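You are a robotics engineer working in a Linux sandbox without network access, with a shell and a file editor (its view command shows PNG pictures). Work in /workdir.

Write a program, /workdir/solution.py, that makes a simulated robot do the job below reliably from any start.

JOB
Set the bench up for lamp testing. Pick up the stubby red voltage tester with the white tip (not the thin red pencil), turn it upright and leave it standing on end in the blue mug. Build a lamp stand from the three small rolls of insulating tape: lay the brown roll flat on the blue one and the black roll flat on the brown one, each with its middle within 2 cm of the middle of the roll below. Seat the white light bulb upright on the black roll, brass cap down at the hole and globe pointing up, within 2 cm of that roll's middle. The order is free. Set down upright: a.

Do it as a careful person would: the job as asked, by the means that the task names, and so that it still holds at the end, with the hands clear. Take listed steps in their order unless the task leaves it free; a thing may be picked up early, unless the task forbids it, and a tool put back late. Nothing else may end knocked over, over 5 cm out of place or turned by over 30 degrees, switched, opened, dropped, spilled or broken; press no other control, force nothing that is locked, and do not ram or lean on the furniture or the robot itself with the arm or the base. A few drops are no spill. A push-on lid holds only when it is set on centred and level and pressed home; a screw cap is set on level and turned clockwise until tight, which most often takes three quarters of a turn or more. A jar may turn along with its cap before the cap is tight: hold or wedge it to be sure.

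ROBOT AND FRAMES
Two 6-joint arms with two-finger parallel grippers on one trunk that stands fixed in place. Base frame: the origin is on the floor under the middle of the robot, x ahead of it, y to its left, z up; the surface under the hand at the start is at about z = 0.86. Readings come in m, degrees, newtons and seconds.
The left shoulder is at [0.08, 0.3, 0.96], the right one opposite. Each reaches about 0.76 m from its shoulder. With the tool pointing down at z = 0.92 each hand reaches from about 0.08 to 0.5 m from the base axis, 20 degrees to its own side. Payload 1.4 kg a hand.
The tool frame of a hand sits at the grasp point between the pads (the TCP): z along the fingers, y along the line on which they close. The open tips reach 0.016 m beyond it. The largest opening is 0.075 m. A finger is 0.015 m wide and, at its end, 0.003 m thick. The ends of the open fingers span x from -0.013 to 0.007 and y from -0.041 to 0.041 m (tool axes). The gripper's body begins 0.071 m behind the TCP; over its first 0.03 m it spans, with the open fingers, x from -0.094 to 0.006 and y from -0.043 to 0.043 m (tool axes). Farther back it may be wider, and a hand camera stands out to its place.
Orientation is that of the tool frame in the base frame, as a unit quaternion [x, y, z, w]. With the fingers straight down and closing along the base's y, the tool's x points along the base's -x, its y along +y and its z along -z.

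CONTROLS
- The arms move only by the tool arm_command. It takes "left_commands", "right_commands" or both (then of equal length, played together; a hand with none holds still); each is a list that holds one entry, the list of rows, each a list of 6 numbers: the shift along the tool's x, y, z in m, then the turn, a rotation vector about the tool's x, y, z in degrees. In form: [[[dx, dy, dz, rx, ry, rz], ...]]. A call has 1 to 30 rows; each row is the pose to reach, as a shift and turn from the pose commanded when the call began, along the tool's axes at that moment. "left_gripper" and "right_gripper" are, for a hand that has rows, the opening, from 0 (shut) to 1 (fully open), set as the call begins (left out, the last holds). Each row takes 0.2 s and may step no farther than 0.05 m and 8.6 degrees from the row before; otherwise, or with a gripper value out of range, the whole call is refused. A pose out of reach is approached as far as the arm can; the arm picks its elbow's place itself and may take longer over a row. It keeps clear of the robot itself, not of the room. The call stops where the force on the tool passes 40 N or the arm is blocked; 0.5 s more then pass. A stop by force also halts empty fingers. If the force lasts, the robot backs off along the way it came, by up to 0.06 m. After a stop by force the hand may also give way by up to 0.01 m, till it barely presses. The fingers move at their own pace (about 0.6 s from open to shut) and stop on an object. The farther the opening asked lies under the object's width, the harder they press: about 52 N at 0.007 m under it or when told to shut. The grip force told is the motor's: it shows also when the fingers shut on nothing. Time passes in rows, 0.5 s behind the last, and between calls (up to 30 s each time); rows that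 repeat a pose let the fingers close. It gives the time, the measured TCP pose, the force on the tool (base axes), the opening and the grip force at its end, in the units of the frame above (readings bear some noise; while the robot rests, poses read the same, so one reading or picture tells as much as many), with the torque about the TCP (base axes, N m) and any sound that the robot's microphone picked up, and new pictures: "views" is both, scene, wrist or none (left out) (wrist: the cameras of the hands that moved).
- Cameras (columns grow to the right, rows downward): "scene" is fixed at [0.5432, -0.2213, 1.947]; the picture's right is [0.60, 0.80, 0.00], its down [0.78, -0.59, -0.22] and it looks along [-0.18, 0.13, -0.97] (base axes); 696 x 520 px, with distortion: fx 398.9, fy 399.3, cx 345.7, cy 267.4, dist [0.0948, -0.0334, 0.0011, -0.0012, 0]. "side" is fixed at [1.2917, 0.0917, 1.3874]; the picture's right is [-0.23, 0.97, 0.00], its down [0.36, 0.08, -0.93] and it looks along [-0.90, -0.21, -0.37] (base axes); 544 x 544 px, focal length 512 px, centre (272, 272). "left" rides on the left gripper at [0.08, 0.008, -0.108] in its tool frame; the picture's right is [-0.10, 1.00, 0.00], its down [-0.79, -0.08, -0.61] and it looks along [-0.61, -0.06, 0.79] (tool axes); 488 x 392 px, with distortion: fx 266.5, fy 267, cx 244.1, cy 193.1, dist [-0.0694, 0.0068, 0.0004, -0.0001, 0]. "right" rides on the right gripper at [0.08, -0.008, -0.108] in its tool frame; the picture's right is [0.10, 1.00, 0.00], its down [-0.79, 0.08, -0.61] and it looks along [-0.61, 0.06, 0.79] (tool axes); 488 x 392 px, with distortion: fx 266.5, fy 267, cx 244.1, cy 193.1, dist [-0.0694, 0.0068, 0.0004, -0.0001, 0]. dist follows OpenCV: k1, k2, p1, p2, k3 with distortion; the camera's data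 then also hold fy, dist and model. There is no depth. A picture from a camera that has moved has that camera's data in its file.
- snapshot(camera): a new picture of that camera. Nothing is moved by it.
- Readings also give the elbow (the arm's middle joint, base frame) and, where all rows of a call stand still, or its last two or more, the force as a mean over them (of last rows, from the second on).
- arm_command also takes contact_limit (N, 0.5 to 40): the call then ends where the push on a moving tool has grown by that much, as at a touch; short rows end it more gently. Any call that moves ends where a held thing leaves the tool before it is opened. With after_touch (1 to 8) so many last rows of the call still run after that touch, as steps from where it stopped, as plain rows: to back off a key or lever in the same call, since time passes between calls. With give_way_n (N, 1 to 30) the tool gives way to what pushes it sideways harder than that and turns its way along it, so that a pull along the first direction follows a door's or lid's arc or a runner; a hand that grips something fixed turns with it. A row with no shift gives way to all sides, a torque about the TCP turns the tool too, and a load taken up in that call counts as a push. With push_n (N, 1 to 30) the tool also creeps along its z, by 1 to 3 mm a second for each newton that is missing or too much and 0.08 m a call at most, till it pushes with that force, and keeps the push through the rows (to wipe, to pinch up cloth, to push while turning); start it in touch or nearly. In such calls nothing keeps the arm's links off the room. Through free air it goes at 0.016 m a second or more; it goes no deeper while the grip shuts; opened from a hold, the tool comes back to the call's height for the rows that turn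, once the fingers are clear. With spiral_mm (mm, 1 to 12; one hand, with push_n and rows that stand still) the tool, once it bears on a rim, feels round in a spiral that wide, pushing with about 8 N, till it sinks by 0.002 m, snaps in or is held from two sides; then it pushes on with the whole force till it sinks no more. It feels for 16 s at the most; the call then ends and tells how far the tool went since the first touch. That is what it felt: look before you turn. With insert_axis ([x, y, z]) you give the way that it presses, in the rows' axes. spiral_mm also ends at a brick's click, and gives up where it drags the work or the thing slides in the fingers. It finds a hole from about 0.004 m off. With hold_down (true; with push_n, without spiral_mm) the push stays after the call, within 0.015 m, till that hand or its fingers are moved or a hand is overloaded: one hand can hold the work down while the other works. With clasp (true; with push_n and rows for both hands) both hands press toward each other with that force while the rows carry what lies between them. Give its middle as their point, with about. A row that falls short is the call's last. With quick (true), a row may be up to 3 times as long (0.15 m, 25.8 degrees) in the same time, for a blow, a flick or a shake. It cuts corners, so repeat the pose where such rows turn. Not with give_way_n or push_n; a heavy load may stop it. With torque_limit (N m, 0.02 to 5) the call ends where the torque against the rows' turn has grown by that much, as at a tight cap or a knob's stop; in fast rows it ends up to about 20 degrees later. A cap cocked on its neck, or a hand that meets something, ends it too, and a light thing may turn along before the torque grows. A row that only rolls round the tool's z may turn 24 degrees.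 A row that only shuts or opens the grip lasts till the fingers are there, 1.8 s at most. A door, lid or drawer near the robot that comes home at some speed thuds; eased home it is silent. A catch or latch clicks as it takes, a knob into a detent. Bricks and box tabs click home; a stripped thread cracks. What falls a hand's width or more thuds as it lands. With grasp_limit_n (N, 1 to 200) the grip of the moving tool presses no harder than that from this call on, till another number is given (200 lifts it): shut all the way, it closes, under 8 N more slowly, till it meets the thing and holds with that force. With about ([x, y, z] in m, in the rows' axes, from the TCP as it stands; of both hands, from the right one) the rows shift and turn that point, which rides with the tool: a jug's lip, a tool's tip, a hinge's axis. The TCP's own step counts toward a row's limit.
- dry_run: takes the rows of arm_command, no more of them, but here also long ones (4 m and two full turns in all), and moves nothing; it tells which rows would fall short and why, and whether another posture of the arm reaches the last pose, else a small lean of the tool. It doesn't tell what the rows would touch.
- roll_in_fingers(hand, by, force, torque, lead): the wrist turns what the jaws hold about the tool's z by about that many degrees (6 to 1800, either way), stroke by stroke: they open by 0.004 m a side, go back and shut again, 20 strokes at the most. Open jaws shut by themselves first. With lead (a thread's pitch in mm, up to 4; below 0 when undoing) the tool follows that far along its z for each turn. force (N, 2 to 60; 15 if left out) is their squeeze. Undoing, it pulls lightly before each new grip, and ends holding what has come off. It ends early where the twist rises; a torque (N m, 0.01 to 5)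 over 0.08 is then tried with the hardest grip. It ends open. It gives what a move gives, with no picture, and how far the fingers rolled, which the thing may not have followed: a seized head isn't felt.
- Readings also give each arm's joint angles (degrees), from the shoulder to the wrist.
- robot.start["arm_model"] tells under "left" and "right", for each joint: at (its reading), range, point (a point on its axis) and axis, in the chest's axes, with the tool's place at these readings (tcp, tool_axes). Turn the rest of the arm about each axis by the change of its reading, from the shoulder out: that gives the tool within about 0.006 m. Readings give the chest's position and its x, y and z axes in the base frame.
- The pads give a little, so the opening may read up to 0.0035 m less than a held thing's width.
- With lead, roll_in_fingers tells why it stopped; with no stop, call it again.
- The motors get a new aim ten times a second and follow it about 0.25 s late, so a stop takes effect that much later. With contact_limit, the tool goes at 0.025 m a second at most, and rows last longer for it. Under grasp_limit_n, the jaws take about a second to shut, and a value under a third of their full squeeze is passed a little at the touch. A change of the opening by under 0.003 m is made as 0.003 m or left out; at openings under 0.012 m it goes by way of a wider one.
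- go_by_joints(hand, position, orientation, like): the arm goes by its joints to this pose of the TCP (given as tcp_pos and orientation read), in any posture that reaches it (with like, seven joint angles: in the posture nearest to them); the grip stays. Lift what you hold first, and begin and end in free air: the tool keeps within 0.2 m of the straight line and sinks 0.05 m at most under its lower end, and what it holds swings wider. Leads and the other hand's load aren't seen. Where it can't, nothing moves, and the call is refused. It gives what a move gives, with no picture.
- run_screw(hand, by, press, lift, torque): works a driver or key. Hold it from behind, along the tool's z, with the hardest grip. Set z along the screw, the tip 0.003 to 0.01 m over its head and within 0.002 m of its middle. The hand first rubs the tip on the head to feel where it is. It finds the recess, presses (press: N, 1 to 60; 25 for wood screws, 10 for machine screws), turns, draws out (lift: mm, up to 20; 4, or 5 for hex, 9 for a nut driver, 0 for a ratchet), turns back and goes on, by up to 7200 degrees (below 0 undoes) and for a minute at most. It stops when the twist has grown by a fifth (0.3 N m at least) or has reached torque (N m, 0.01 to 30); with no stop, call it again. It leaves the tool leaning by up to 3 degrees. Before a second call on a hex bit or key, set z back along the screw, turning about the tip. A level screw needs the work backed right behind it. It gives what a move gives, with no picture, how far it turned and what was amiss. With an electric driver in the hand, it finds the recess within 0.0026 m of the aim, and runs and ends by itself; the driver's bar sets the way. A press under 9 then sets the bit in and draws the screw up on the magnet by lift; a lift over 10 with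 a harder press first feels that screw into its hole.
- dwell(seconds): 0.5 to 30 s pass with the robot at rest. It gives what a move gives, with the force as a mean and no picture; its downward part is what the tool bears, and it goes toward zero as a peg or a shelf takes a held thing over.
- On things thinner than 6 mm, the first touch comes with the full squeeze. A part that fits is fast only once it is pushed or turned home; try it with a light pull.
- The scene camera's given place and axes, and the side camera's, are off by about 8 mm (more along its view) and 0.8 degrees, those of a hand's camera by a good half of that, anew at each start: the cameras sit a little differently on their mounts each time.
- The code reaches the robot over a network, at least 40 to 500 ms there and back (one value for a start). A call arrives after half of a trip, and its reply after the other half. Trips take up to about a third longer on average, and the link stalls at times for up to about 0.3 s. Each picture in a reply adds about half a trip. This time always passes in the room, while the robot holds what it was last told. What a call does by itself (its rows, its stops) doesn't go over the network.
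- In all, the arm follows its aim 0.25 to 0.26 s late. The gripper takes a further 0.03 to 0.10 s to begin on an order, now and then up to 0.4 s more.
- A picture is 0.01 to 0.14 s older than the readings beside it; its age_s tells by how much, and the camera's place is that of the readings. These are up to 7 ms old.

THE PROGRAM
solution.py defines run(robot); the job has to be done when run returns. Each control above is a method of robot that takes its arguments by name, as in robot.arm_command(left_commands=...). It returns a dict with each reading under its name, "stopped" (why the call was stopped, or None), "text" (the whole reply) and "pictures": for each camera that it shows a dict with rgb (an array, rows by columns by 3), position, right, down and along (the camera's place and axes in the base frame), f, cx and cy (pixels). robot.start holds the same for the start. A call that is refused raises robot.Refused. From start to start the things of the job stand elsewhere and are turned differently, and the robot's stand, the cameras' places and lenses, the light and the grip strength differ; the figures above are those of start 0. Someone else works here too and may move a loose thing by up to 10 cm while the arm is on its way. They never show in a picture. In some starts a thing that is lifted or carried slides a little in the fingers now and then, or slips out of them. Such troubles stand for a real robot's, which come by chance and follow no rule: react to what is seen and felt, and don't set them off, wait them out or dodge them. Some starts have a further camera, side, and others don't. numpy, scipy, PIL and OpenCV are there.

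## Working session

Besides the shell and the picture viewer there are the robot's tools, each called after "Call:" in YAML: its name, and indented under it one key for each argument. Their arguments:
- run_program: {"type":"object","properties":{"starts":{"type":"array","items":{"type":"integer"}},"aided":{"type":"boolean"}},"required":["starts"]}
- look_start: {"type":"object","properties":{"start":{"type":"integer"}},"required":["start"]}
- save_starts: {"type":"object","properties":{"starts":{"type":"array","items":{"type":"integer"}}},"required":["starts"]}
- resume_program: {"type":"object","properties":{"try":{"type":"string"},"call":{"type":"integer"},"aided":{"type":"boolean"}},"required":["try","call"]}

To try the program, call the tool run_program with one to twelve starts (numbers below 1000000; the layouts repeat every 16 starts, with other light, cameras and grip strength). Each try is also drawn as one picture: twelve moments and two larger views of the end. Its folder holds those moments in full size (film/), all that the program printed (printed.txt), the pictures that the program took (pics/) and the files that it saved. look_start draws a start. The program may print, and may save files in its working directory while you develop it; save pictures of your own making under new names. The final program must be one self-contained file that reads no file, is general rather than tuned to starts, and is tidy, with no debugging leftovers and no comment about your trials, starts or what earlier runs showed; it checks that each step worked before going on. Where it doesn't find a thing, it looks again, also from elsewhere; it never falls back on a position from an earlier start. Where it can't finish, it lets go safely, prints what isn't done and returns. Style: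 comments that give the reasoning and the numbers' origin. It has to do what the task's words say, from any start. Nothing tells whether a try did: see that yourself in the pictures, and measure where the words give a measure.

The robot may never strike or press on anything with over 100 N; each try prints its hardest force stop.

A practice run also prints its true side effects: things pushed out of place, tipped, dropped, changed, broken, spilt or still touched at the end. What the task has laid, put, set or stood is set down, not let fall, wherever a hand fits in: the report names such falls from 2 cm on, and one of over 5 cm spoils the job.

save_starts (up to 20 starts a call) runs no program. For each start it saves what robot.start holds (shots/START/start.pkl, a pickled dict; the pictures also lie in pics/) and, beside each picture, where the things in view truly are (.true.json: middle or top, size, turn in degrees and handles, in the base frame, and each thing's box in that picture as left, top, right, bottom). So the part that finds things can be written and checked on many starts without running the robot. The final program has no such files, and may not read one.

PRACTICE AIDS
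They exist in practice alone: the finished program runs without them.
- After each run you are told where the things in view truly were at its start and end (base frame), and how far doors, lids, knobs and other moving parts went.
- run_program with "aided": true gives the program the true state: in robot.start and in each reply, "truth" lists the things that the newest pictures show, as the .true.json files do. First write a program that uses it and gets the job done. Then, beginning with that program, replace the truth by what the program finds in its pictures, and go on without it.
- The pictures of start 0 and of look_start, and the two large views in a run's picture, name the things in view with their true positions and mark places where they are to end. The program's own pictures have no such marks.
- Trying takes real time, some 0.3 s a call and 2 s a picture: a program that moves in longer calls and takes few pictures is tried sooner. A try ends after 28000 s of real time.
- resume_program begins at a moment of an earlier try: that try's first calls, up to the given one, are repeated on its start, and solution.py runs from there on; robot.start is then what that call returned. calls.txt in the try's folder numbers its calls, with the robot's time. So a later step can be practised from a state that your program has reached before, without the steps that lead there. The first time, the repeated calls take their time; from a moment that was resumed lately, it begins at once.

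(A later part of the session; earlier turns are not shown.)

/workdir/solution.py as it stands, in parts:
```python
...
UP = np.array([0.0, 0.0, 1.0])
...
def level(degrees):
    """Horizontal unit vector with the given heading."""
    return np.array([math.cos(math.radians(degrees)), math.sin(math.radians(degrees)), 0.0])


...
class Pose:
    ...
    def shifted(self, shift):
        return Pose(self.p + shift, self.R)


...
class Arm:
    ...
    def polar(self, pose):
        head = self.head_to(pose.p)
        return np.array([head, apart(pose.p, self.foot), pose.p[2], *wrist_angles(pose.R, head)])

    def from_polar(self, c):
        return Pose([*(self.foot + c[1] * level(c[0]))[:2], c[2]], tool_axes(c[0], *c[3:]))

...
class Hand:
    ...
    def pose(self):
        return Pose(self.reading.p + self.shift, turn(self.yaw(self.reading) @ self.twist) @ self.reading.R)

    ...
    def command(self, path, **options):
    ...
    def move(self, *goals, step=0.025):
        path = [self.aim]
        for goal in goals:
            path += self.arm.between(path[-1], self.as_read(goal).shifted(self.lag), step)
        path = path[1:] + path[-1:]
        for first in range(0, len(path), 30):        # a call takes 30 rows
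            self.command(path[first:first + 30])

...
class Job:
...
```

```bash
cd /workdir; cat runs/004_start4/log.txt | cut -c1-230; ls runs/004_start4 runs/004_start4/film
```

```text
[0 0]       TRUTH voltage [0.4, 0.147, 0.87] yaw -58.0 tilt 0 [0.86, 0.88]
[0 0]       TRUTH mug [0.589, 0.181, 0.907] yaw 14.0 tilt 0 [0.86, 0.955]
[0 0]       TRUTH roll of [0.386, -0.229, 0.869] yaw 91.0 tilt 0 [0.86, 0.879]
[0 0]       TRUTH roll of [0.512, -0.035, 0.869] yaw -11.0 tilt 0 [0.86, 0.879]
[0 0]       TRUTH roll of [0.392, -0.048, 0.869] yaw 4.0 tilt 0 [0.86, 0.879]
[0 0]       TRUTH lamp ma [0.587, -0.172, 0.906] yaw 103.0 tilt 0 [0.86, 0.953]
[5 12] survey None ['blu', 'bro', 'bla', 'mug', 'bul', 'tes']  WIDE-blu:0.96 WIDE-bro:0.95 WIDE-bla:0.96 WIDE-mug:0.74 WIDE-bul:0.73 WIDE-tes:0.79 blu[507.7 -20.3 860. ] bro[ 380.8 -213.2  860. ] bla[388.  -31.8 860. ] mug[570.6 1
[5 12] mounts (array([-5.2,  3.5, 11.7]), 0.77) (array([-5. ,  1.3,  3.8]), 0.71)
[5 12] ===== tester
[5 12] plan left tester ('cost 2.2', array([-4.1,  2.8, 34. ]), 'stop', None)
[6 21]   travel left [372.4 172.5 941. ] [-4.   3.  36.2] miss [ 0.5  1.3 -2.3]
[7 22] look tester moved 1.1 at [358.2 225.7 870. ] rel [30.8  8.4 73.9] shift [-2.5 18.1 -2.6] twist [ 0.8 -0.5  0.3] scores  tes:0.71 blu:0.00 bla:0.00 mug:0.25
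[7 22] plan left tester ('cost 2.5', array([-4.2,  2.7, 32.8]), 'stop', None)
[8 24]   travel left [400.4 160.1 911. ] [-4.1  2.9 34.8] miss [-0.1 -2.2 -3.4]
[13 29]   settle calls 5 miss [0.8 0.1 2.3] rot [0.1 0.5 0.2] lag [-1.6 -1.1 -3.7] F [1.3, -1.3, -0.1]
[14 30] look tester moved 0.5 at [358.4 225.4 870. ] rel [72.1 -1.6 46.2] shift [-1.8 20.3 -1.2] twist [ 1.  -0.5  0.3] scores  tes:0.68 blu:0.00 bla:0.00 mug:0.00
[15 32]   grip 0.044 -> 44.0 N 0.1 F [-1.9, 1.8, -0.9]
[20 38]   settle calls 5 miss [ 1.3 -0.8  1.6] rot [-0.2 -0.   0. ] lag [-1.2 -1.9 -0.2] F [-2.7, 1.9, -0.9]
[21 39] look tester moved 0.2 at [358.2 225.2 870. ] rel [99.8 -0.7 18.5] shift [-1.  20.9  0. ] twist [ 1.3 -0.6  0.3] scores  tes:0.51 blu:0.00 bla:0.00 mug:0.00
[22 42]   grip 0.0 -> 23.3 N 39.8 F [-1.4, 1.4, 0.0]
[23 43]       TRUTH voltage [0.4, 0.145, 0.891] yaw -58.0 tilt 2 [0.878, 0.903]
[24 44] survey 0.14 ['blu', 'bro', 'bla', 'mug', 'bul'] 
[24 44] hold tester True pad in thing [  4.4   0.1 103.1] lean 84.3 side 0.2 w 23.3
[25 49]       TRUTH voltage [0.427, 0.286, 1.01] yaw 2.0 tilt 50 [0.946, 1.074]
[25 49]   travel left [ 439.7  307.1 1048.3] [47.3  1.9 -0.2] miss [ 0.7 -0.1  3.9]
[26 50] survey 0.14 ['blu', 'bro', 'bla', 'mug', 'bul'] 
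[26 50] hold tester True pad in thing [  4.    0.1 103.4] lean 85.3 side 0.0 w 23.3
[26 50] look mug moved 5.6 at [574.4 196.2 860. ] rel [  29.8 -115.2  219.9] shift [-4.4 17.2 -6.4] twist [ 1.2  0.1 -0.1] scores  mug:0.96
[27 54]       TRUTH voltage [0.592, 0.179, 1.047] yaw 0.0 tilt 83 [0.971, 1.123]
[27 54]   travel left [ 582.6  194.6 1078.4] [78.3  1.4 -0.3] miss [ 3.2 -2.2 -0.8]
[29 56]       TRUTH voltage [0.593, 0.178, 1.038] yaw -2.0 tilt 82 [0.962, 1.114]
[30 58]       TRUTH voltage [0.596, 0.177, 1.048] yaw 0.0 tilt 82 [0.972, 1.124]
[30 58]   settle calls 3 miss [-1.   0.4 -1.7] rot [ 0.3 -0.6 -0.1] lag [ 4.6 -2.1  7.4] F [-3.7, 1.3, -3.0]
[31 58] survey 0.14 ['blu', 'bro', 'bla', 'bul']  WIDE-mug:0.42
[31 58] hold tester False pad in thing [  4.    0.1 103.4] lean 85.3 side 0.0 w 23.3
[31 58] look mug moved None at [574.4 196.2 860. ] rel [217.2   1.8  37.4] shift [-4.4 17.2 -6.4] twist [ 1.2  0.1 -0.1] scores  mug:0.00 WIDE-mug:0.00
[34 62]   settle calls 3 miss [-1.   0.4 -1.7] rot [ 0.3 -0.6 -0.1] lag [ 2.2 -1.6  3.6] F [1.8, 0.3, 1.2]
[35 66]       TRUTH voltage [0.594, 0.176, 0.943] yaw 0.0 tilt 82 [0.867, 1.019]
[35 66]       TRUTH mug [0.59, 0.181, 0.908] yaw 14.0 tilt 1 [0.859, 0.956]
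[36 67]       TRUTH voltage [0.596, 0.175, 0.943] yaw 1.0 tilt 83 [0.867, 1.019]
[36 67]       TRUTH mug [0.591, 0.182, 0.908] yaw 14.0 tilt 2 [0.858, 0.958]
[37 68]   settle calls 3 miss [-1.3  0.5 -4. ] rot [ 0.6  0.8 -0. ] lag [ 1.7  0.3 -5.2] F [-0.5, 0.4, 2.7]
[38 70]       TRUTH voltage [0.56, 0.178, 0.941] yaw 174.0 tilt 111 [0.867, 1.014]
[38 70]       TRUTH mug [0.589, 0.182, 0.907] yaw 14.0 tilt 0 [0.86, 0.955]
[38 70]   grip 0.044 -> 44.2 N 0.0 F [-0.7, -0.4, 3.0]
[39 72]       TRUTH voltage [0.557, 0.178, 0.94] yaw 174.0 tilt 114 [0.867, 1.012]
[41 80]   travel left [ 186.9  571.7 1020. ] [15.  0. -0.] miss [-0.5 -2.  -1. ]
[42 80] survey None ['blu', 'bro', 'bla', 'mug', 'bul']  WIDE-mug:0.51 WIDE-tes:0.00 blu[507.7 -20.3 860. ] bro[ 380.8 -213.2  860. ] bla[388.  -31.8 860. ] mug[574.4 196.2 860. ] bul[ 579.9 -158.4  860. ] tes[580.3 195.2 869. ]
[42 80] ===== brown roll
[42 80] plan right brown roll ('cost 0.7', array([24.9,  2.1, -4.4]), 'stop', None)
[43 88]   travel right [ 348.7 -224.8  936.7] [24.9  2.3 -4.9] miss [ 0.4  0.8 -1.7]
[44 89] look brown roll moved 1.3 at [ 381.2 -214.4  860. ] rel [  1.4 -13.3  89.5] shift [-7.6 13.1  2.5] twist [-0.3 -0.9 -2.7] scores  bro:0.98 blu:0.00 bla:0.92 bul:0.85
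[44 89] plan right brown roll ('cost 0.7', array([25. ,  1. , -2.2]), 'stop', None)
[45 91]   travel right [ 348.6 -224.6  906.7] [25.   1.1 -2.4] miss [ 0.  -0.4 -2.7]
[47 93]   settle calls 2 miss [-0.6  0.2  0.1] rot [0.3 0.5 0.4] lag [ 0.1 -0.4 -2.6] F [-0.5, 0.7, 2.3]
[48 94] look brown roll moved 0.5 at [ 380.8 -214.8  860. ] rel [-10.2  -0.2  56.4] shift [-8.1 13.8  2.4] twist [-0.4 -0.9 -2.7] scores  bro:0.98 blu:0.00 bla:0.42 bul:0.81
[53 100]   settle calls 5 miss [-1.8 -0.7 -0.2] rot [0.3 0.3 0.2] lag [-0.8  0.7  1.7] F [3.2, 1.2, 0.1]
[54 101] look brown roll moved 0.1 at [ 380.7 -214.8  860. ] rel [ 6.6  0.8 18.2] shift [-7.4 13.4  1.6] twist [-0.4 -1.  -2.7] scores  bro:0.88 blu:0.00 bla:0.21 bul:0.60
[55 103]       TRUTH roll of [0.386, -0.229, 0.87] yaw 91.0 tilt 0 [0.86, 0.879]
[55 103]   grip 0.0 -> 66.7 N 22.5 F [0.6, -0.5, -0.4]
[56 105]       TRUTH roll of [0.382, -0.23, 0.895] yaw 91.0 tilt 1 [0.885, 0.905]
[57 106] survey 0.14 ['blu', 'bla', 'bul']  WIDE-mug:0.51
[57 106] hold brown roll True pad in thing [ 0.1  0.1 14.3] lean 25.1 side -0.3 w 66.7
[58 111]       TRUTH roll of [0.442, 0.009, 0.907] yaw 126.0 tilt 2 [0.896, 0.918]
[58 111]   travel right [434.3  21.9 917.9] [24.9  3.1 -7.4] miss [ 0.1  2.5 -3.8]
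[59 112] survey 0.14 ['blu', 'bul']  WIDE-bla:0.00 WIDE-mug:0.54
[59 112] hold brown roll True pad in thing [ 0.4  0.2 17.8] lean 23.4 side 0.1 w 66.0
[59 112] look blue roll moved 0.4 at [508.  -20.3 860. ] rel [  7.4 -81.4  64.5] shift [-8.2 13.5  0.7] twist [-0.6 -0.8 -2.7] scores  blu:0.94 bla:0.47 mug:0.55 bul:0.00
[60 115]       TRUTH roll of [0.512, -0.031, 0.905] yaw 118.0 tilt 1 [0.895, 0.915]
[60 115]   travel right [505.1 -22.7 921.5] [23.2  3.3 -7.4] miss [ 0.3 -0.8  2.7]
[61 116]   settle calls 1 miss [ 0.3 -0.8  2.7] rot [ 0.3 -0.4  0.1] lag [0. 0. 0.] F [2.5, 1.9, 1.3]
[62 117] survey 0.14 ['bul']  WIDE-blu:0.00 WIDE-bla:0.00 WIDE-mug:0.51
[62 117] hold brown roll True pad in thing [ 0.1  0.1 18. ] lean 23.1 side -0.0 w 66.0
[62 117] look blue roll moved 0.7 at [507.8 -21.1 860. ] rel [20.8 -2.8 51.7] shift [-7.4 16.5 -2.3] twist [-1.2 -0.2 -2.7] scores  blu:0.65 bla:0.00 mug:0.18 bul:0.00
[63 119]       TRUTH roll of [0.509, -0.034, 0.899] yaw 118.0 tilt 1 [0.888, 0.909]
[64 120]       TRUTH roll of [0.511, -0.035, 0.915] yaw 118.0 tilt 0 [0.905, 0.924]
[65 121]       TRUTH roll of [0.511, -0.036, 0.911] yaw 117.0 tilt 1 [0.901, 0.921]
[65 121]   settle calls 3 miss [-0.1  1.3 -0.4] rot [ 0.8 -0.9  0.5] lag [ 1.3 -1.1  6.9] F [5.4, 3.3, 0.8]
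[66 123]       TRUTH roll of [0.512, -0.036, 0.889] yaw 117.0 tilt 0 [0.879, 0.898]
[66 123]   settle calls 1 miss [-1.   0.7  0.3] rot [ 0.7 -0.8  0.4] lag [ 1.3 -1.1  6.9] F [11.5, 7.5, 1.4]
[67 124]   grip 0.075 -> 75.0 N 0.1 F [6.6, 4.3, 1.0]
[69 127]   travel right [485.2 -42.  929.7] [22.3  3.2 -7.8] miss [ 0.1  1.2 -5.1]
[70 128] inspect brown roll off [ 0.7 -0.4 19. ] tilt 0.0 scores  bro:0.85 blu:0.44
[70 128] ===== black roll
[70 128] plan right black roll ('cost 0.7', array([25. ,  0.3, -0.6]), 'stop', None)
[71 131]   travel right [361.9 -53.7 936.7] [25.   0.3 -0.7] miss [0.2 1.2 1.8]
[72 132] look black roll moved 0.1 at [387.8 -31.7 860. ] rel [-0.5  0.7 82.9] shift [-7.  16.4  1.4] twist [-1.  -0.3 -2.7] scores  bla:0.97 bro:0.68 bul:0.56
[72 132] plan right black roll ('cost 0.7', array([25. ,  0.3, -0.6]), 'stop', None)
[73 134]   travel right [361.7 -53.6 906.7] [25.   0.3 -0.7] miss [-0.7  0.9 -7.1]
[78 139]   settle calls 5 miss [0.6 0.7 2.4] rot [-0.3 -0.3 -0.1] lag [-1.3 -0.1 -1.3] F [-0.8, -1.2, 0.0]
[79 140] look black roll moved 0.1 at [388.  -31.6 860. ] rel [-13.5  -0.3  55.3] shift [-7.5 16.   1.5] twist [-0.9 -0.4 -2.7] scores  bla:0.95 bro:0.42 bul:0.00
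[81 144]   settle calls 2 miss [ 0.1 -0.4  0.2] rot [-0.2 -0.6 -0.1] lag [ 1.1  2.6 -1.1] F [-3.4, -1.8, -0.8]
[82 145] look black roll moved 0.1 at [387.9 -31.6 860. ] rel [ 4.5 -0.  19.2] shift [-7.1 15.8  1.1] twist [-0.9 -0.5 -2.7] scores  bla:0.75 bro:0.37 bul:0.00
[83 146]       TRUTH roll of [0.392, -0.048, 0.87] yaw 4.0 tilt 0 [0.86, 0.879]
[83 146]   grip 0.0 -> 66.4 N 22.5 F [-0.9, -1.6, 0.5]
[84 148]       TRUTH roll of [0.391, -0.049, 0.888] yaw 4.0 tilt 2 [0.877, 0.899]
[85 149] survey 0.14 ['bro', 'bul']  WIDE-mug:0.50
[85 149] hold black roll True pad in thing [ 0.8  0.7 14.6] lean 25.2 side 0.7 w 66.4
[86 152]       TRUTH roll of [0.465, 0.028, 0.927] yaw 3.0 tilt 0 [0.917, 0.937]
[86 152]   travel right [458.5  41.3 937.2] [25.2 -0.2  2. ] miss [-0.1  0.6 -0.6]
[87 153] survey 0.14 ['bro', 'bul']  WIDE-mug:0.39
[87 153] hold black roll True pad in thing [ 1.1  1.  14.4] lean 25.4 side 0.6 w 66.4
[87 153] look brown roll moved 0.2 at [508.6 -21.3 879. ] rel [ 23.6 -80.3  51.2] shift [-7.2 15.3  0.2] twist [-0.8 -0.4 -2.7] scores  bro:0.84 mug:0.29 bul:0.00
[88 156]       TRUTH roll of [0.508, -0.034, 0.918] yaw -5.0 tilt 1 [0.908, 0.928]
[88 156]   travel right [506.1 -22.8 937. ] [25.4 -0.3  2. ] miss [3.6 0.5 9. ]
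[90 159]       TRUTH roll of [0.513, -0.031, 0.939] yaw -5.0 tilt 1 [0.929, 0.95]
[91 160]       TRUTH roll of [0.511, -0.034, 0.919] yaw -5.0 tilt 0 [0.909, 0.929]
[91 160]   settle calls 3 miss [0.2 0.3 7.8] rot [ 0.3 -0.7 -0.2] lag [ 1.6 -1.7 -2.4] F [4.9, 3.9, 0.9]
[92 161] survey 0.14 ['bul']  WIDE-bro:0.00 WIDE-mug:0.50
[92 161] hold black roll True pad in thing [ 1.   0.8 14.6] lean 25.2 side 0.6 w 66.4
[92 161] look brown roll moved 0.5 at [508.7 -21.7 879. ] rel [18.4 -3.2 46.6] shift [-7.6 17.4  0.3] twist [-0.3 -0.1 -2.7] scores  bro:0.50 mug:0.55 bul:0.00
[93 162]       TRUTH roll of [0.512, -0.037, 0.918] yaw -6.0 tilt 0 [0.908, 0.928]
[94 164]       TRUTH roll of [0.512, -0.037, 0.927] yaw -6.0 tilt 0 [0.918, 0.937]
[94 164]   settle calls 2 miss [-0.5  0.8 -0.3] rot [ 0.1 -0.8  0. ] lag [ 0.7 -1.   6.5] F [-2.6, -0.5, -2.0]
[95 165]       TRUTH roll of [0.512, -0.037, 0.908] yaw -6.0 tilt 1 [0.898, 0.918]
[97 167]   settle calls 3 miss [-0.   0.4 -1.7] rot [-0.  -0.7 -0. ] lag [ 0.5 -0.3  3.1] F [5.0, 3.3, 2.6]
[98 169]   grip 0.075 -> 75.0 N 0.0 F [-1.7, -0.5, -1.4]
[100 172]   travel right [481.4 -37.  970. ] [24.5  0.2  2.1] miss [ 0.2 -0.8 -9.2]
[101 173] inspect black roll off [-2.2  0.9 19. ] tilt 0.0 scores  bla:0.86 bro:0.29
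[101 173] ===== bulb
[101 173] plan right bulb ('cost 0.0', array([29.9,  2.4, -4.1]), 'stop', None)
[102 176]   travel right [ 533.5 -175.3  999.3] [29.9  2.6 -4.5] miss [-2.2  0.4  4.3]
[103 177] look bulb moved 2.1 at [ 581.2 -156.8  860. ] rel [ 22.1   2.2 142.6] shift [-8.7 17.4  1.5] twist [-0.3 -0.3 -3. ] scores  bul:0.92 bla:0.77
[103 177] plan right bulb ('cost 0.0', array([29.9,  2.2, -3.8]), 'stop', None)
[104 179]   travel right [ 534.8 -173.5  969.3] [29.9  2.4 -4.2] miss [-1.9  0.5  5.8]
[107 182]   settle calls 3 miss [0.7 0.1 0.2] rot [ 0.3 -0.8  0.2] lag [-1.5  1.8  9.8] F [-5.9, -1.4, -4.7]
[108 183] look bulb moved 0.5 at [ 581.2 -156.4  860. ] rel [  9.1   2.1 120.1] shift [-8.8 16.1  1.4] twist [-0.4 -0.2 -3. ] scores  bul:0.92 bla:0.63
[113 190]   settle calls 5 miss [1.  0.2 2.4] rot [-0.  -0.4 -0.2] lag [-0.1  1.3  3. ] F [-6.2, -1.6, -3.5]
[114 191] look bulb moved 0.0 at [ 581.3 -156.4  860. ] rel [27.6 -0.8 60.7] shift [-9.  16.2  0.8] twist [-0.3 -0.2 -3. ] scores  bul:0.84 bla:0.00
[115 194]       TRUTH lamp ma [0.588, -0.172, 0.907] yaw 103.0 tilt 1 [0.86, 0.954]
[115 194]   grip 0.0 -> 56.8 N 13.5 F [-1.2, -0.6, 0.0]
[116 196]       TRUTH lamp ma [0.588, -0.172, 0.942] yaw 103.0 tilt 1 [0.895, 0.989]
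[117 196] survey 0.14 ['bla']  WIDE-mug:0.51
[117 196] hold bulb True pad in thing [-0.3  0.1 67.2] lean 30.7 side -0.2 w 56.8
[118 199]       TRUTH lamp ma [0.549, -0.106, 0.948] yaw 104.0 tilt 2 [0.901, 0.996]
[118 199]   travel right [539.1 -94.  978.3] [30.7 -1.2  1.7] miss [ 0.1 -1.   4.7]
[119 200] survey 0.14 []  WIDE-bla:0.52 WIDE-mug:0.49
[119 200] hold bulb True pad in thing [-0.3  0.  67.2] lean 30.7 side -0.1 w 56.8
[119 200] look black roll moved 0.6 at [506.2 -21.5 898. ] rel [41.9 77.1 63.1] shift [-8.5 17.5  0.4] twist [-0.2 -0.5 -3. ] scores  bla:0.87 mug:0.54
[120 203]       TRUTH lamp ma [0.51, -0.038, 0.991] yaw 113.0 tilt 1 [0.945, 1.038]
[120 203]   travel right [ 501.8  -23.8 1008.3] [30.7 -1.2  1.7] miss [ 0.7  0.5 -7.7]
[122 205]       TRUTH lamp ma [0.51, -0.037, 0.979] yaw 113.0 tilt 2 [0.931, 1.026]
[123 206]       TRUTH lamp ma [0.511, -0.037, 0.985] yaw 113.0 tilt 1 [0.938, 1.032]
[123 206]   settle calls 3 miss [ 0.8  0.1 -1.7] rot [-0.  -0.2  0.1] lag [1.6 1.6 0.2] F [-4.8, -3.7, -2.6]
[124 207] survey 0.14 []  WIDE-bla:0.00 WIDE-mug:0.50
[124 207] hold bulb True pad in thing [-0.5  0.  67.2] lean 30.8 side -0.2 w 56.8
[124 207] look black roll moved 0.1 at [506.4 -21.5 898. ] rel [52.1 -0.8 99.7] shift [-8.8 17.7  0.7] twist [-0.2 -0.6 -3. ] scores  bla:0.74 mug:0.51
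[125 209]   settle calls 1 miss [ 0.7  0.1 -1.8] rot [-0.1 -0.3  0.1] lag [1.6 1.6 0.2] F [-6.7, -3.9, -3.6]
[126 210]       TRUTH lamp ma [0.515, -0.035, 0.964] yaw 113.0 tilt 1 [0.917, 1.01]
[127 212]       TRUTH lamp ma [0.514, -0.035, 0.964] yaw 113.0 tilt 0 [0.917, 1.01]
[128 213]   settle calls 3 miss [-2.2 -1.2 -0.8] rot [-0.8  1.2  0.3] lag [-4.3 -2.3 -1.8] F [6.1, 3.1, 2.9]
[129 214]   grip 0.075 -> 74.8 N 0.2 F [3.7, 2.1, 1.7]
[131 218]   travel right [ 462.2  -46.7 1022.6] [30.6 -1.   1.9] miss [2.8 2.2 5.3]
[132 219] inspect bulb off [ 2.7  2.3 19. ] tilt 0.0 scores  bul:0.81 bla:0.59
[134 227]   travel right [ 186.9 -572.1 1020. ] [15. -0.  0.] miss [-2.9  3.3  2.2]
[135 227] survey None ['mug', 'bul']  WIDE-blu:0.18 WIDE-bro:0.00 WIDE-bla:0.22 WIDE-mug:0.49 WIDE-tes:0.00 blu[507.8 -21.1 860. ] bro[508.7 -21.7 879. ] bla[506.4 -21.5 898. ] mug[574.4 196.2 860. ] bul[509.1 -19.2 917. ] tes[580
[135 227] real 482 s cpu 18 s
runs/004_start4:
calls.txt
dbg0.jpg
dbg1.jpg
film
film.png
log.txt
pics
printed.txt
shots.pkl
solution.py

runs/004_start4/film:
00_0s.png
01_21s.png
02_37s.png
03_55s.png
04_72s.png
05_93s.png
06_106s.png
07_131s.png
08_149s.png
09_181s.png
10_200s.png
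11_227s.png
```

View /workdir/runs/004_start4/film.png

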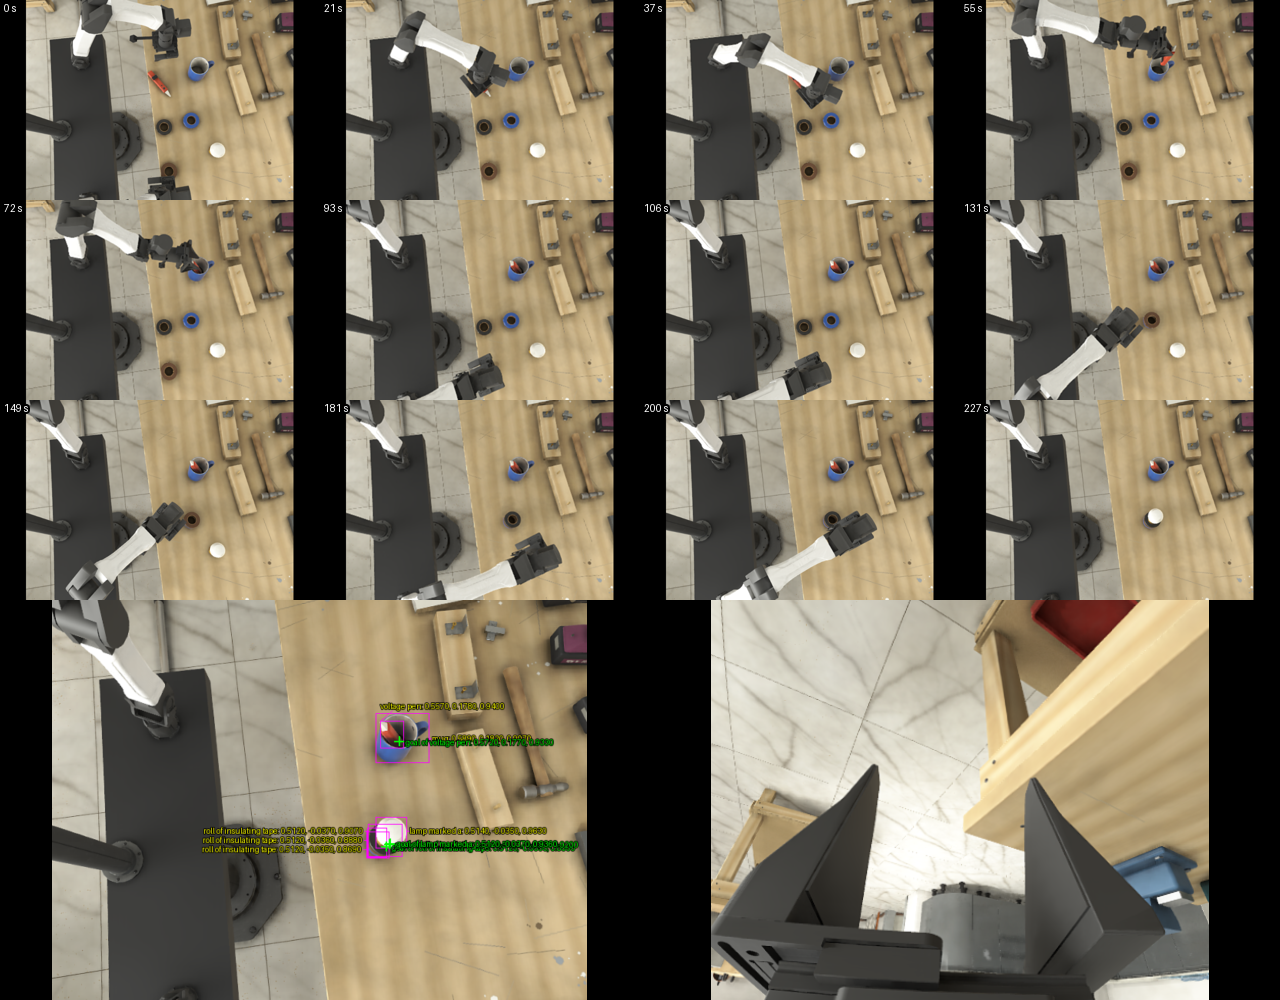

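View /workdir/runs/004_start4/dbg0.jpg

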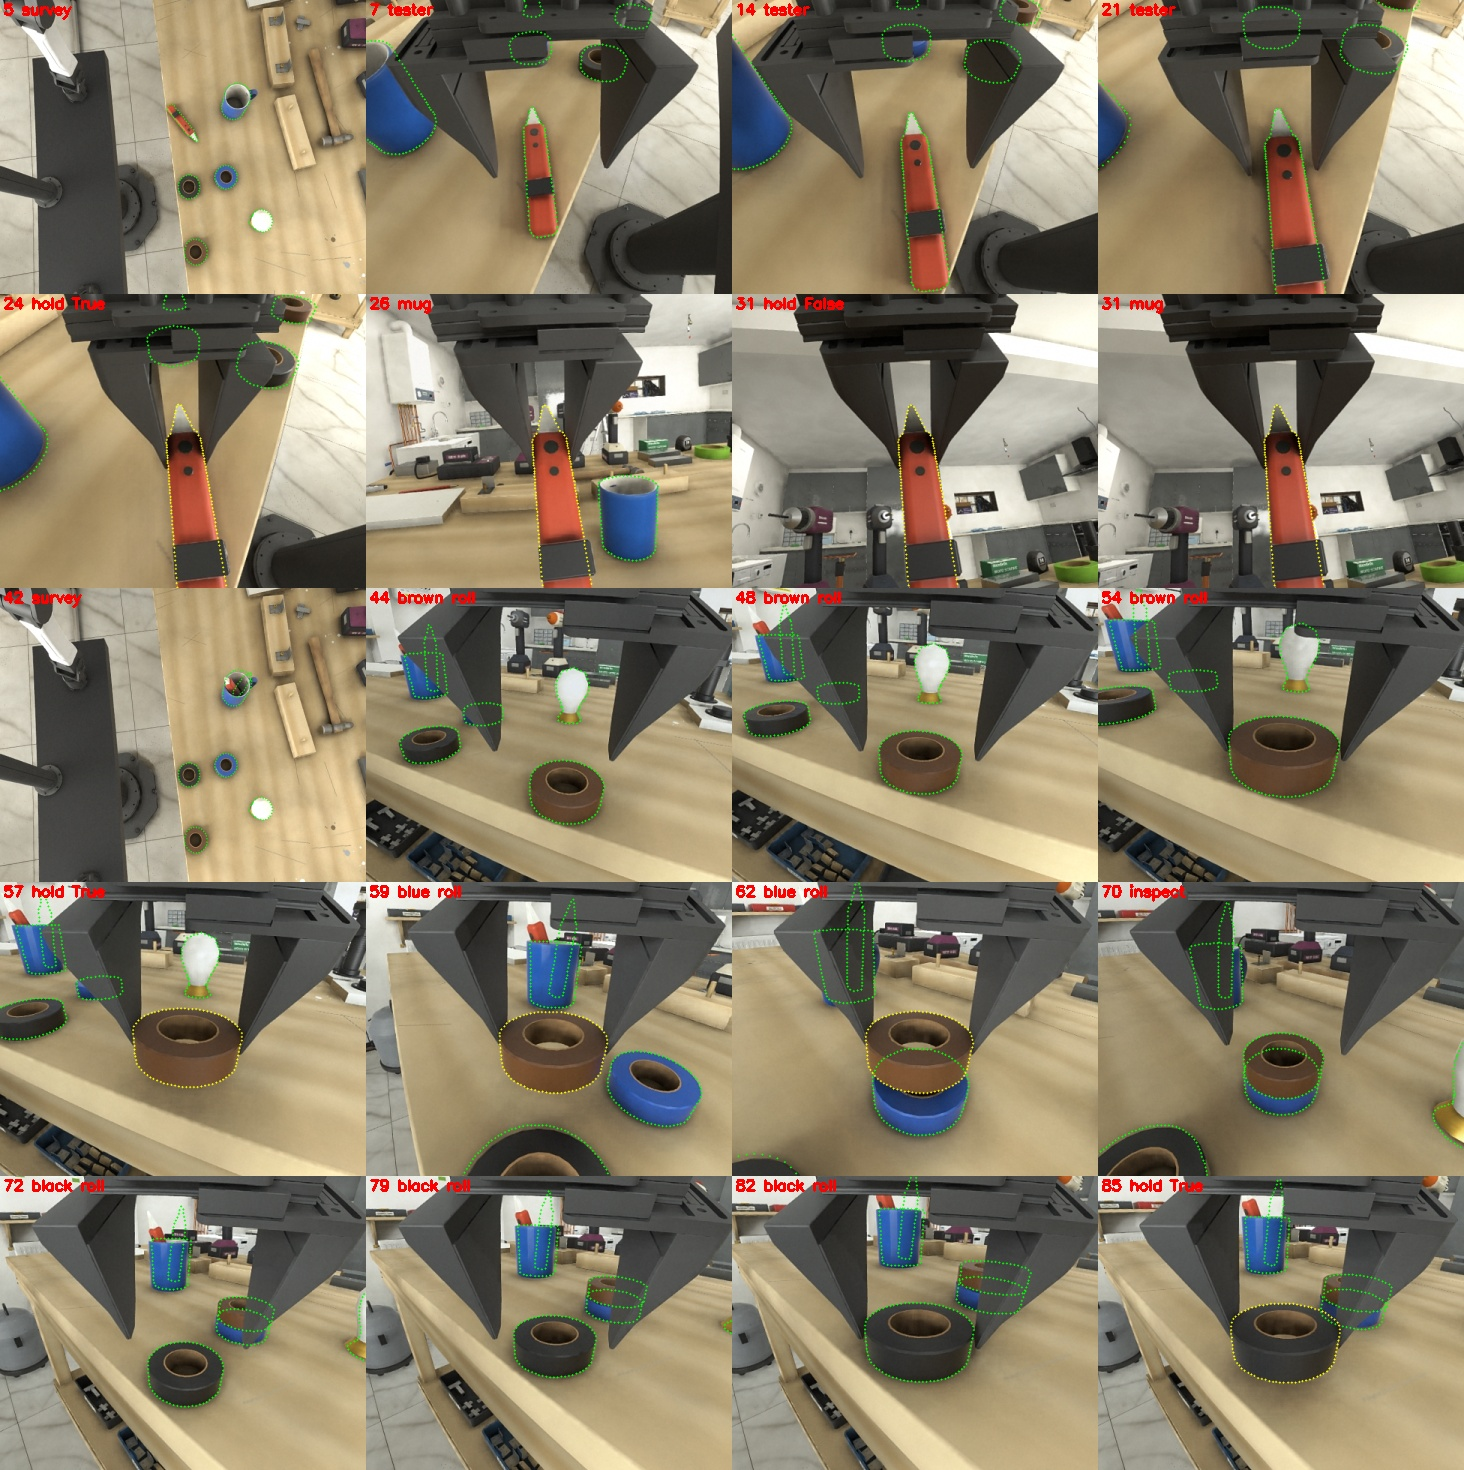

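```bash
cd /workdir/dev; cat > probe2.py <<'E'

def run(robot):
    np.set_printoptions(precision=1,suppress=True,linewidth=200)
    job=Job(robot); out=[]
    h=job.hands[0]; lifted=h.pose.shifted(0.07*UP); h.move(lifted)
    def seq(base,axis,steps,per_row,hold=1):
        res=[]; tot=0
        for d in steps:
            n=max(1,math.ceil(abs(d)/per_row)); a=h.aim
            h.command([a.shifted(axis*0.001*d*(i+1)/n) for i in range(n)]+[a.shifted(axis*0.001*d)]*hold)
            res.append(f'{d:+d}:{1000*(h.reading.p-h.aim.p)@axis:+.1f}')
        return ' '.join(res)
    for r,t in ((0.40,25),(0.56,40)):
        base=h.arm.from_polar([-15,r,0.97,t,0,0]); h.move(base)
        for per in (15,8,4,2,1):
            out.append(f'r{r} z per{per} '+seq(base,UP,[-28,-3,-3,3,3,6,-6,-9,9,28,3,-3],per))
        for per in (8,2):
            out.append(f'r{r} x per{per} '+seq(base,level(-15),[-28,-3,3,3,-6,9,22,3,-3],per))
            out.append(f'r{r} y per{per} '+seq(base,level(75),[-28,-2,2,2,2,-4,6,22,2,-2],per))
    for t in (30,55,70,85):
        base=h.arm.from_polar([-15,0.6 if t>40 else 0.5,0.875+max(0,0.11*math.sin(math.radians(t))-0.113*math.cos(math.radians(t)))+0.025,t,0,0])
        h.move(base.shifted(0.05*UP),base); res=[]
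        for k in range(9):
            try: rep=h.command([h.aim.shifted(-0.003*UP*i) for i in (1,2,2)])
            except Trouble as e: res.append(str(e)); break
            res.append(f"{1000*h.aim.p[2]:.0f}:{1000*h.reading.p[2]:.1f}/{h.arm.polar(h.reading)[3]:.1f}/F{rep['right_wrist_force'][2]:.0f}")
        out.append(f'tilt {t} '+' '.join(res)); h.move(base.shifted(0.05*UP))
    print('\n'.join(out))
E
cat p[0-9]_*.py probe2.py > ../solution.py
```

```text
(no output)
```

Call:
run_program:
  starts: [4,25]

```text
start 4: the program ran to its end; ended at 380 s after 243 calls; force stops 0; side effects: none; picture: runs/005_start4/film.png
truly, at the start (base frame, m): voltage pen middle [0.4, 0.147, 0.87], turned -58.0 degrees; mug middle [0.589, 0.181, 0.907], turned 14.0 degrees; roll of insulating tape middle [0.386, -0.229, 0.869], turned 91.0 degrees; roll of insulating tape middle [0.512, -0.035, 0.869], turned -11.0 degrees; roll of insulating tape middle [0.392, -0.048, 0.869], turned 4.0 degrees; lamp marked a middle [0.587, -0.172, 0.906], turned 103.0 degrees; voltage pen power switch middle [0.381, 0.177, 0.884], turned to -7.0 degrees (shut -7.0, open 7.0); right rail screw middle [0.741, 0.27, 0.903], slid to 0.0 (shut 0.0, open 0.016); carcass rail middle [0.75, 0.35, 0.878], turned -93.0 degrees; right rail bracket middle [0.754, 0.27, 0.903], turned to -0.0 degrees (shut 0.0, open 90.0); left rail screw middle [0.749, 0.43, 0.903], slid to 0.0 (shut 0.0, open 0.016); left dowel middle [0.744, 0.14, 0.906], slid to 0.0 (shut 0.0, open 0.012); left rail bracket middle [0.762, 0.429, 0.903], turned to -0.0 degrees (shut 0.0, open 90.0); dowelled rail middle [0.75, 0.07, 0.878], turned -85.0 degrees
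truly, at the end (base frame, m): voltage pen middle [0.4, 0.147, 0.87], turned -58.0 degrees; mug middle [0.589, 0.181, 0.907], turned 14.0 degrees; roll of insulating tape middle [0.386, -0.229, 0.869], turned 91.0 degrees; roll of insulating tape middle [0.512, -0.035, 0.869], turned -11.0 degrees; roll of insulating tape middle [0.392, -0.048, 0.869], turned 4.0 degrees; lamp marked a middle [0.587, -0.172, 0.906], turned 103.0 degrees; voltage pen power switch middle [0.381, 0.177, 0.884], turned to -7.0 degrees (shut -7.0, open 7.0); push-in leg middle [0.87, -0.47, 0.964], turned -82.0 degrees; back leg plate middle [0.87, -0.47, 0.877], turned -82.0 degrees; right rail screw middle [0.741, 0.27, 0.903], slid to 0.0 (shut 0.0, open 0.016); carcass rail middle [0.75, 0.35, 0.878], turned -93.0 degrees; right rail bracket middle [0.754, 0.27, 0.903], turned to -0.0 degrees (shut 0.0, open 90.0); left rail screw middle [0.749, 0.43, 0.903], slid to 0.0 (shut 0.0, open 0.016); left dowel middle [0.744, 0.14, 0.906], slid to 0.0 (shut 0.0, open 0.012); left rail bracket middle [0.762, 0.429, 0.903], turned to -0.0 degrees (shut 0.0, open 90.0); push-in leg middle [1.03, -0.48, 0.93], turned -90.0 degrees
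truly, parts that move: voltage pen power switch turns from -7 (shut) to 7 (open) degrees: -7 at the start, -7 to -7 on the way, -7 at the end; right rail screw slides from 0 (shut) to 16 (open) mm: 0 at the start, 0 to 0 on the way, 0 at the end; right rail bracket turns from 0 (shut) to 90 (open) degrees: -0 at the start, -0 to -0 on the way, -0 at the end; left rail screw slides from 0 (shut) to 16 (open) mm: 0 at the start, 0 to 0 on the way, 0 at the end; left dowel slides from 0 (shut) to 12 (open) mm: 0 at the start, 0 to 0 on the way, 0 at the end; left rail bracket turns from 0 (shut) to 90 (open) degrees: -0 at the start, -0 to -0 on the way, -0 at the end
-28:+5.6 -3:+4.8 -3:+4.6 +3:+1.7 +3:-0.1 +6:-2.5 -6:+3.4 -9:+4.6 +9:-3.5 +28:-6.4 +3:-6.5 -3:-3.6
r0.4 z per8 -28:+2.5 -3:+4.1 -3:+3.4 +3:+0.2 +3:-1.0 +6:-2.1 -6:+3.4 -9:+5.5 +9:-0.8 +28:-3.7 +3:-3.2 -3:-0.4
r0.4 z per4 -28:+3.4 -3:+2.8 -3:+2.8 +3:-0.1 +3:-2.7 +6:-1.7 -6:+3.0 -9:+5.1 +9:-1.9 +28:-6.3 +3:-6.3 -3:-3.0
r0.4 z per2 -28:+2.9 -3:+4.3 -3:+6.2 +3:+3.2 +3:+0.0 +6:-3.4 -6:+2.7 -9:+4.7 +9:-3.3 +28:-6.3 +3:-6.5 -3:-3.5
r0.4 z per1 -28:+3.6 -3:+3.9 -3:+3.2 +3:+0.2 +3:-3.1 +6:-4.4 -6:+2.3 -9:+3.1 +9:-3.4 +28:-6.2 +3:-4.3 -3:-1.4
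r0.4 x per8 -28:+0.5 -3:-0.0 +3:-3.0 +3:-4.5 -6:-0.2 +9:-1.7 +22:-1.4 +3:-0.5 -3:+2.4
r0.4 y per8 -28:+0.8 -2:+1.1 +2:-0.3 +2:-1.4 +2:-2.3 -4:-0.2 +6:-2.6 +22:-0.8 +2:-2.0 -2:-0.2
r0.4 x per2 -28:+1.8 -3:+1.0 +3:-1.9 +3:-1.4 -6:+1.3 +9:-2.2 +22:-0.7 +3:-1.0 -3:+1.7
r0.4 y per2 -28:+1.3 -2:+0.5 +2:-0.8 +2:-1.8 +2:-2.2 -4:+0.1 +6:-1.9 +22:-0.6 +2:-1.1 -2:+0.2
r0.56 z per15 -28:+5.6 -3:+6.6 -3:+7.5 +3:+2.9 +3:-0.1 +6:-1.6 -6:+4.2 -9:+4.0 +9:-1.4 +28:-0.1 +3:+0.6 -3:+3.6
r0.56 z per8 -28:+4.1 -3:+5.0 -3:+8.0 +3:+5.0 +3:+1.7 +6:-1.6 -6:+3.6 -9:+3.3 +9:-2.6 +28:+3.3 +3:+2.5 -3:+3.6
r0.56 z per4 -28:+1.8 -3:+3.2 -3:+2.2 +3:+0.3 +3:-0.8 +6:-2.2 -6:+3.7 -9:+5.1 +9:-2.3 +28:+2.2 +3:-0.1 -3:+2.9
r0.56 z per2 -28:+3.0 -3:+4.8 -3:+2.7 +3:-0.2 +3:-3.1 +6:-1.9 -6:+2.6 -9:+4.0 +9:-1.3 +28:-3.9 +3:-2.4 -3:+0.6
r0.56 z per1 -28:+2.5 -3:+2.5 -3:+3.4 +3:+0.5 +3:+1.0 +6:-1.7 -6:+2.4 -9:+5.0 +9:-4.3 +28:+0.8 +3:+1.3 -3:+4.1
r0.56 x per8 -28:+0.7 -3:+0.9 +3:-1.9 +3:-0.9 -6:+0.8 +9:+0.2 +22:+0.0 +3:-0.0 -3:+1.3
r0.56 y per8 -28:+1.0 -2:+1.1 +2:+0.0 +2:-0.5 +2:-1.8 -4:+0.4 +6:-2.0 +22:-1.9 +2:-2.0 -2:-0.8
r0.56 x per2 -28:-0.3 -3:-0.1 +3:-2.9 +3:-3.1 -6:+0.1 +9:+0.2 +22:+0.4 +3:+0.2 -3:+1.9
r0.56 y per2 -28:+0.7 -2:+0.9 +2:-0.2 +2:-1.3 +2:-2.2 -4:+0.2 +6:-0.4 +22:-2.3 +2:-2.7 -2:-0.8
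tilt 30 894:901.6/30.5/F2 888:896.6/30.6/F2 882:889.4/30.5/F2 876:883.0/30.6/F2 870:877.9/30.6/F2 864:875.2/30.8/F6 858:874.8/30.9/F7 852:874.4/31.1/F9 846:874.0/31.2/F12
tilt 55 919:927.3/55.4/F2 913:921.2/55.4/F2 907:914.8/55.4/F3 901:910.2/55.6/F2 895:903.6/55.6/F3 889:896.0/55.4/F2 883:891.8/55.6/F2 877:886.3/55.6/F2 871:878.6/55.4/F0
tilt 70 959:966.6/70.2/F2 953:959.0/70.1/F2 947:953.6/70.3/F1 941:947.3/70.1/F1 935:941.8/70.1/F2 929:937.3/70.3/F3 923:931.5/70.3/F2 917:924.3/70.1/F2 911:918.5/70.2/F3
tilt 85 994:1001.1/85.7/F2 988:995.6/85.5/F2 982:989.1/85.5/F2 976:983.1/85.5/F2 970:977.9/85.5/F3 964:971.2/85.5/F1 958:964.4/85.5/F1 952:959.0/85.6/F3 946:952.4/85.4/F2

start 25: the program ran to its end; ended at 347 s after 243 calls; force stops 0; side effects: none; picture: runs/005_start25/film.png
truly, at the start (base frame, m): voltage pen middle [0.503, 0.137, 0.87], turned -177.0 degrees; mug middle [0.65, 0.029, 0.907], turned 85.0 degrees; roll of insulating tape middle [0.409, -0.245, 0.869], turned -8.0 degrees; roll of insulating tape middle [0.475, -0.138, 0.869], turned -172.0 degrees; roll of insulating tape middle [0.426, 0.001, 0.869], turned 10.0 degrees; lamp marked a middle [0.53, -0.311, 0.906], turned 106.0 degrees; voltage pen power switch middle [0.538, 0.139, 0.884], turned to -7.0 degrees (shut -7.0, open 7.0); right rail screw middle [0.741, 0.27, 0.903], slid to 0.0 (shut 0.0, open 0.016); carcass rail middle [0.75, 0.35, 0.878], turned -93.0 degrees; right rail bracket middle [0.754, 0.27, 0.903], turned to -0.0 degrees (shut 0.0, open 90.0); left dowel middle [0.744, 0.14, 0.906], slid to 0.0 (shut 0.0, open 0.012); dowelled rail middle [0.75, 0.07, 0.878], turned -85.0 degrees
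truly, at the end (base frame, m): voltage pen middle [0.503, 0.137, 0.87], turned -177.0 degrees; mug middle [0.65, 0.029, 0.907], turned 85.0 degrees; roll of insulating tape middle [0.409, -0.245, 0.869], turned -8.0 degrees; roll of insulating tape middle [0.475, -0.138, 0.869], turned -172.0 degrees; roll of insulating tape middle [0.426, 0.001, 0.869], turned 10.0 degrees; lamp marked a middle [0.53, -0.311, 0.906], turned 106.0 degrees; front leg plate middle [0.73, -0.47, 0.877], turned -90.0 degrees; voltage pen power switch middle [0.538, 0.139, 0.884], turned to -7.0 degrees (shut -7.0, open 7.0); push-in leg middle [0.87, -0.47, 0.964], turned -82.0 degrees; back leg plate middle [0.87, -0.47, 0.877], turned -82.0 degrees; right rail screw middle [0.741, 0.27, 0.903], slid to 0.0 (shut 0.0, open 0.016); carcass rail middle [0.75, 0.35, 0.878], turned -93.0 degrees; right rail bracket middle [0.754, 0.27, 0.903], turned to -0.0 degrees (shut 0.0, open 90.0); left dowel middle [0.744, 0.14, 0.906], slid to 0.0 (shut 0.0, open 0.012); roll of masking tape middle [0.99, -0.34, 0.878], turned -90.0 degrees; push-in leg middle [1.03, -0.48, 0.93], turned -90.0 degrees
truly, parts that move: voltage pen power switch turns from -7 (shut) to 7 (open) degrees: -7 at the start, -7 to -7 on the way, -7 at the end; right rail screw slides from 0 (shut) to 16 (open) mm: 0 at the start, 0 to 0 on the way, 0 at the end; right rail bracket turns from 0 (shut) to 90 (open) degrees: -0 at the start, -0 to -0 on the way, -0 at the end; left dowel slides from 0 (shut) to 12 (open) mm: 0 at the start, 0 to 0 on the way, 0 at the end
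28:+4.7 -3:+5.6 -3:+5.5 +3:+2.8 +3:-0.6 +6:-2.9 -6:+3.5 -9:+5.1 +9:-3.9 +28:-4.8 +3:-5.2 -3:-2.2
r0.4 z per8 -28:+2.4 -3:+3.0 -3:+2.8 +3:-0.3 +3:-2.0 +6:-3.3 -6:+2.6 -9:+3.9 +9:-2.5 +28:-6.6 +3:-7.7 -3:-4.6
r0.4 z per4 -28:+2.5 -3:+3.9 -3:+3.7 +3:+0.8 +3:-1.5 +6:-3.5 -6:+2.2 -9:+3.8 +9:-2.4 +28:-7.6 +3:-6.8 -3:-3.7
r0.4 z per2 -28:+2.7 -3:+1.4 -3:+3.3 +3:+0.3 +3:-3.2 +6:-3.4 -6:+3.0 -9:+3.9 +9:-2.8 +28:-6.3 +3:-4.8 -3:-1.7
r0.4 z per1 -28:+2.2 -3:+2.8 -3:+2.6 +3:-0.2 +3:-2.2 +6:-3.2 -6:+2.2 -9:+4.7 +9:-2.8 +28:-5.1 +3:-6.8 -3:-3.8
r0.4 x per8 -28:-0.0 -3:-0.6 +3:-3.4 +3:-3.8 -6:+0.2 +9:-2.8 +22:-1.3 +3:-1.9 -3:+1.0
r0.4 y per8 -28:+0.2 -2:+0.6 +2:-0.6 +2:-2.0 +2:-3.1 -4:-1.2 +6:-3.6 +22:-1.7 +2:-1.8 -2:-0.2
r0.4 x per2 -28:+0.3 -3:+0.2 +3:-2.4 +3:-3.9 -6:-0.3 +9:-1.9 +22:-1.5 +3:-0.5 -3:+1.7
r0.4 y per2 -28:+0.8 -2:+1.2 +2:-0.5 +2:-1.0 +2:-2.1 -4:+0.3 +6:-2.1 +22:-1.7 +2:-1.8 -2:-0.2
r0.56 z per15 -28:+6.4 -3:+5.2 -3:+5.7 +3:+2.5 +3:-1.0 +6:-0.1 -6:+4.0 -9:+7.6 +9:+1.5 +28:+1.5 +3:+3.7 -3:+6.8
r0.56 z per8 -28:+4.1 -3:+4.6 -3:+6.1 +3:+3.1 +3:-0.7 +6:+0.9 -6:+5.1 -9:+5.4 +9:-3.2 +28:+1.9 +3:+0.4 -3:+3.5
r0.56 z per4 -28:+4.1 -3:+3.9 -3:+3.1 +3:+0.2 +3:-2.2 +6:-3.4 -6:+3.0 -9:+3.1 +9:-1.2 +28:+1.1 +3:+1.5 -3:+4.7
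r0.56 z per2 -28:+2.7 -3:+3.9 -3:+3.1 +3:+0.0 +3:-2.8 +6:+0.1 -6:+3.9 -9:+2.5 +9:-2.1 +28:+0.1 +3:+2.5 -3:+5.3
r0.56 z per1 -28:+3.2 -3:+2.7 -3:+2.6 +3:-0.5 +3:-3.2 +6:-2.1 -6:+2.2 -9:+3.1 +9:-3.9 +28:-0.2 +3:+0.9 -3:+3.9
r0.56 x per8 -28:+0.7 -3:+0.5 +3:-2.1 +3:-1.4 -6:+0.0 +9:-0.1 +22:-1.4 +3:-1.2 -3:+0.5
r0.56 y per8 -28:+2.4 -2:+2.0 +2:+0.4 +2:-0.7 +2:-1.2 -4:+0.3 +6:-2.6 +22:-1.8 +2:-1.8 -2:-0.3
r0.56 x per2 -28:+0.7 -3:+0.0 +3:-2.2 +3:-0.7 -6:+0.1 +9:-0.6 +22:-1.4 +3:-0.5 -3:+0.5
r0.56 y per2 -28:+1.1 -2:+1.2 +2:-0.4 +2:-0.7 +2:-1.7 -4:+0.4 +6:-2.5 +22:-1.7 +2:-1.7 -2:-0.5
tilt 30 894:896.3/30.0/F1 888:892.8/30.4/F1 882:888.9/30.7/F2 876:884.1/30.7/F2 870:880.7/30.8/F5 864:880.2/30.8/F7 858:879.7/30.8/F9 852:879.1/31.1/F11 846:878.6/31.5/F13
tilt 55 919:927.8/55.5/F2 913:922.4/55.6/F2 907:916.9/55.7/F1 901:911.3/55.6/F1 895:905.2/55.7/F2 889:899.2/55.6/F1 883:892.9/55.6/F2 877:886.4/55.6/F2 871:881.9/55.9/F2
tilt 70 959:967.3/70.7/F2 953:962.2/70.7/F2 947:955.7/70.7/F2 941:950.2/70.7/F2 935:943.4/70.7/F2 929:938.2/70.6/F2 923:931.0/70.6/F2 917:925.0/70.6/F2 911:920.2/70.7/F1
tilt 85 994:1001.1/85.5/F3 988:995.4/85.5/F2 982:990.3/85.6/F4 976:983.6/85.5/F2 970:977.8/85.5/F2 964:971.5/85.5/F1 958:965.3/85.5/F2 952:960.2/85.6/F2 946:957.1/86.0/F3
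```

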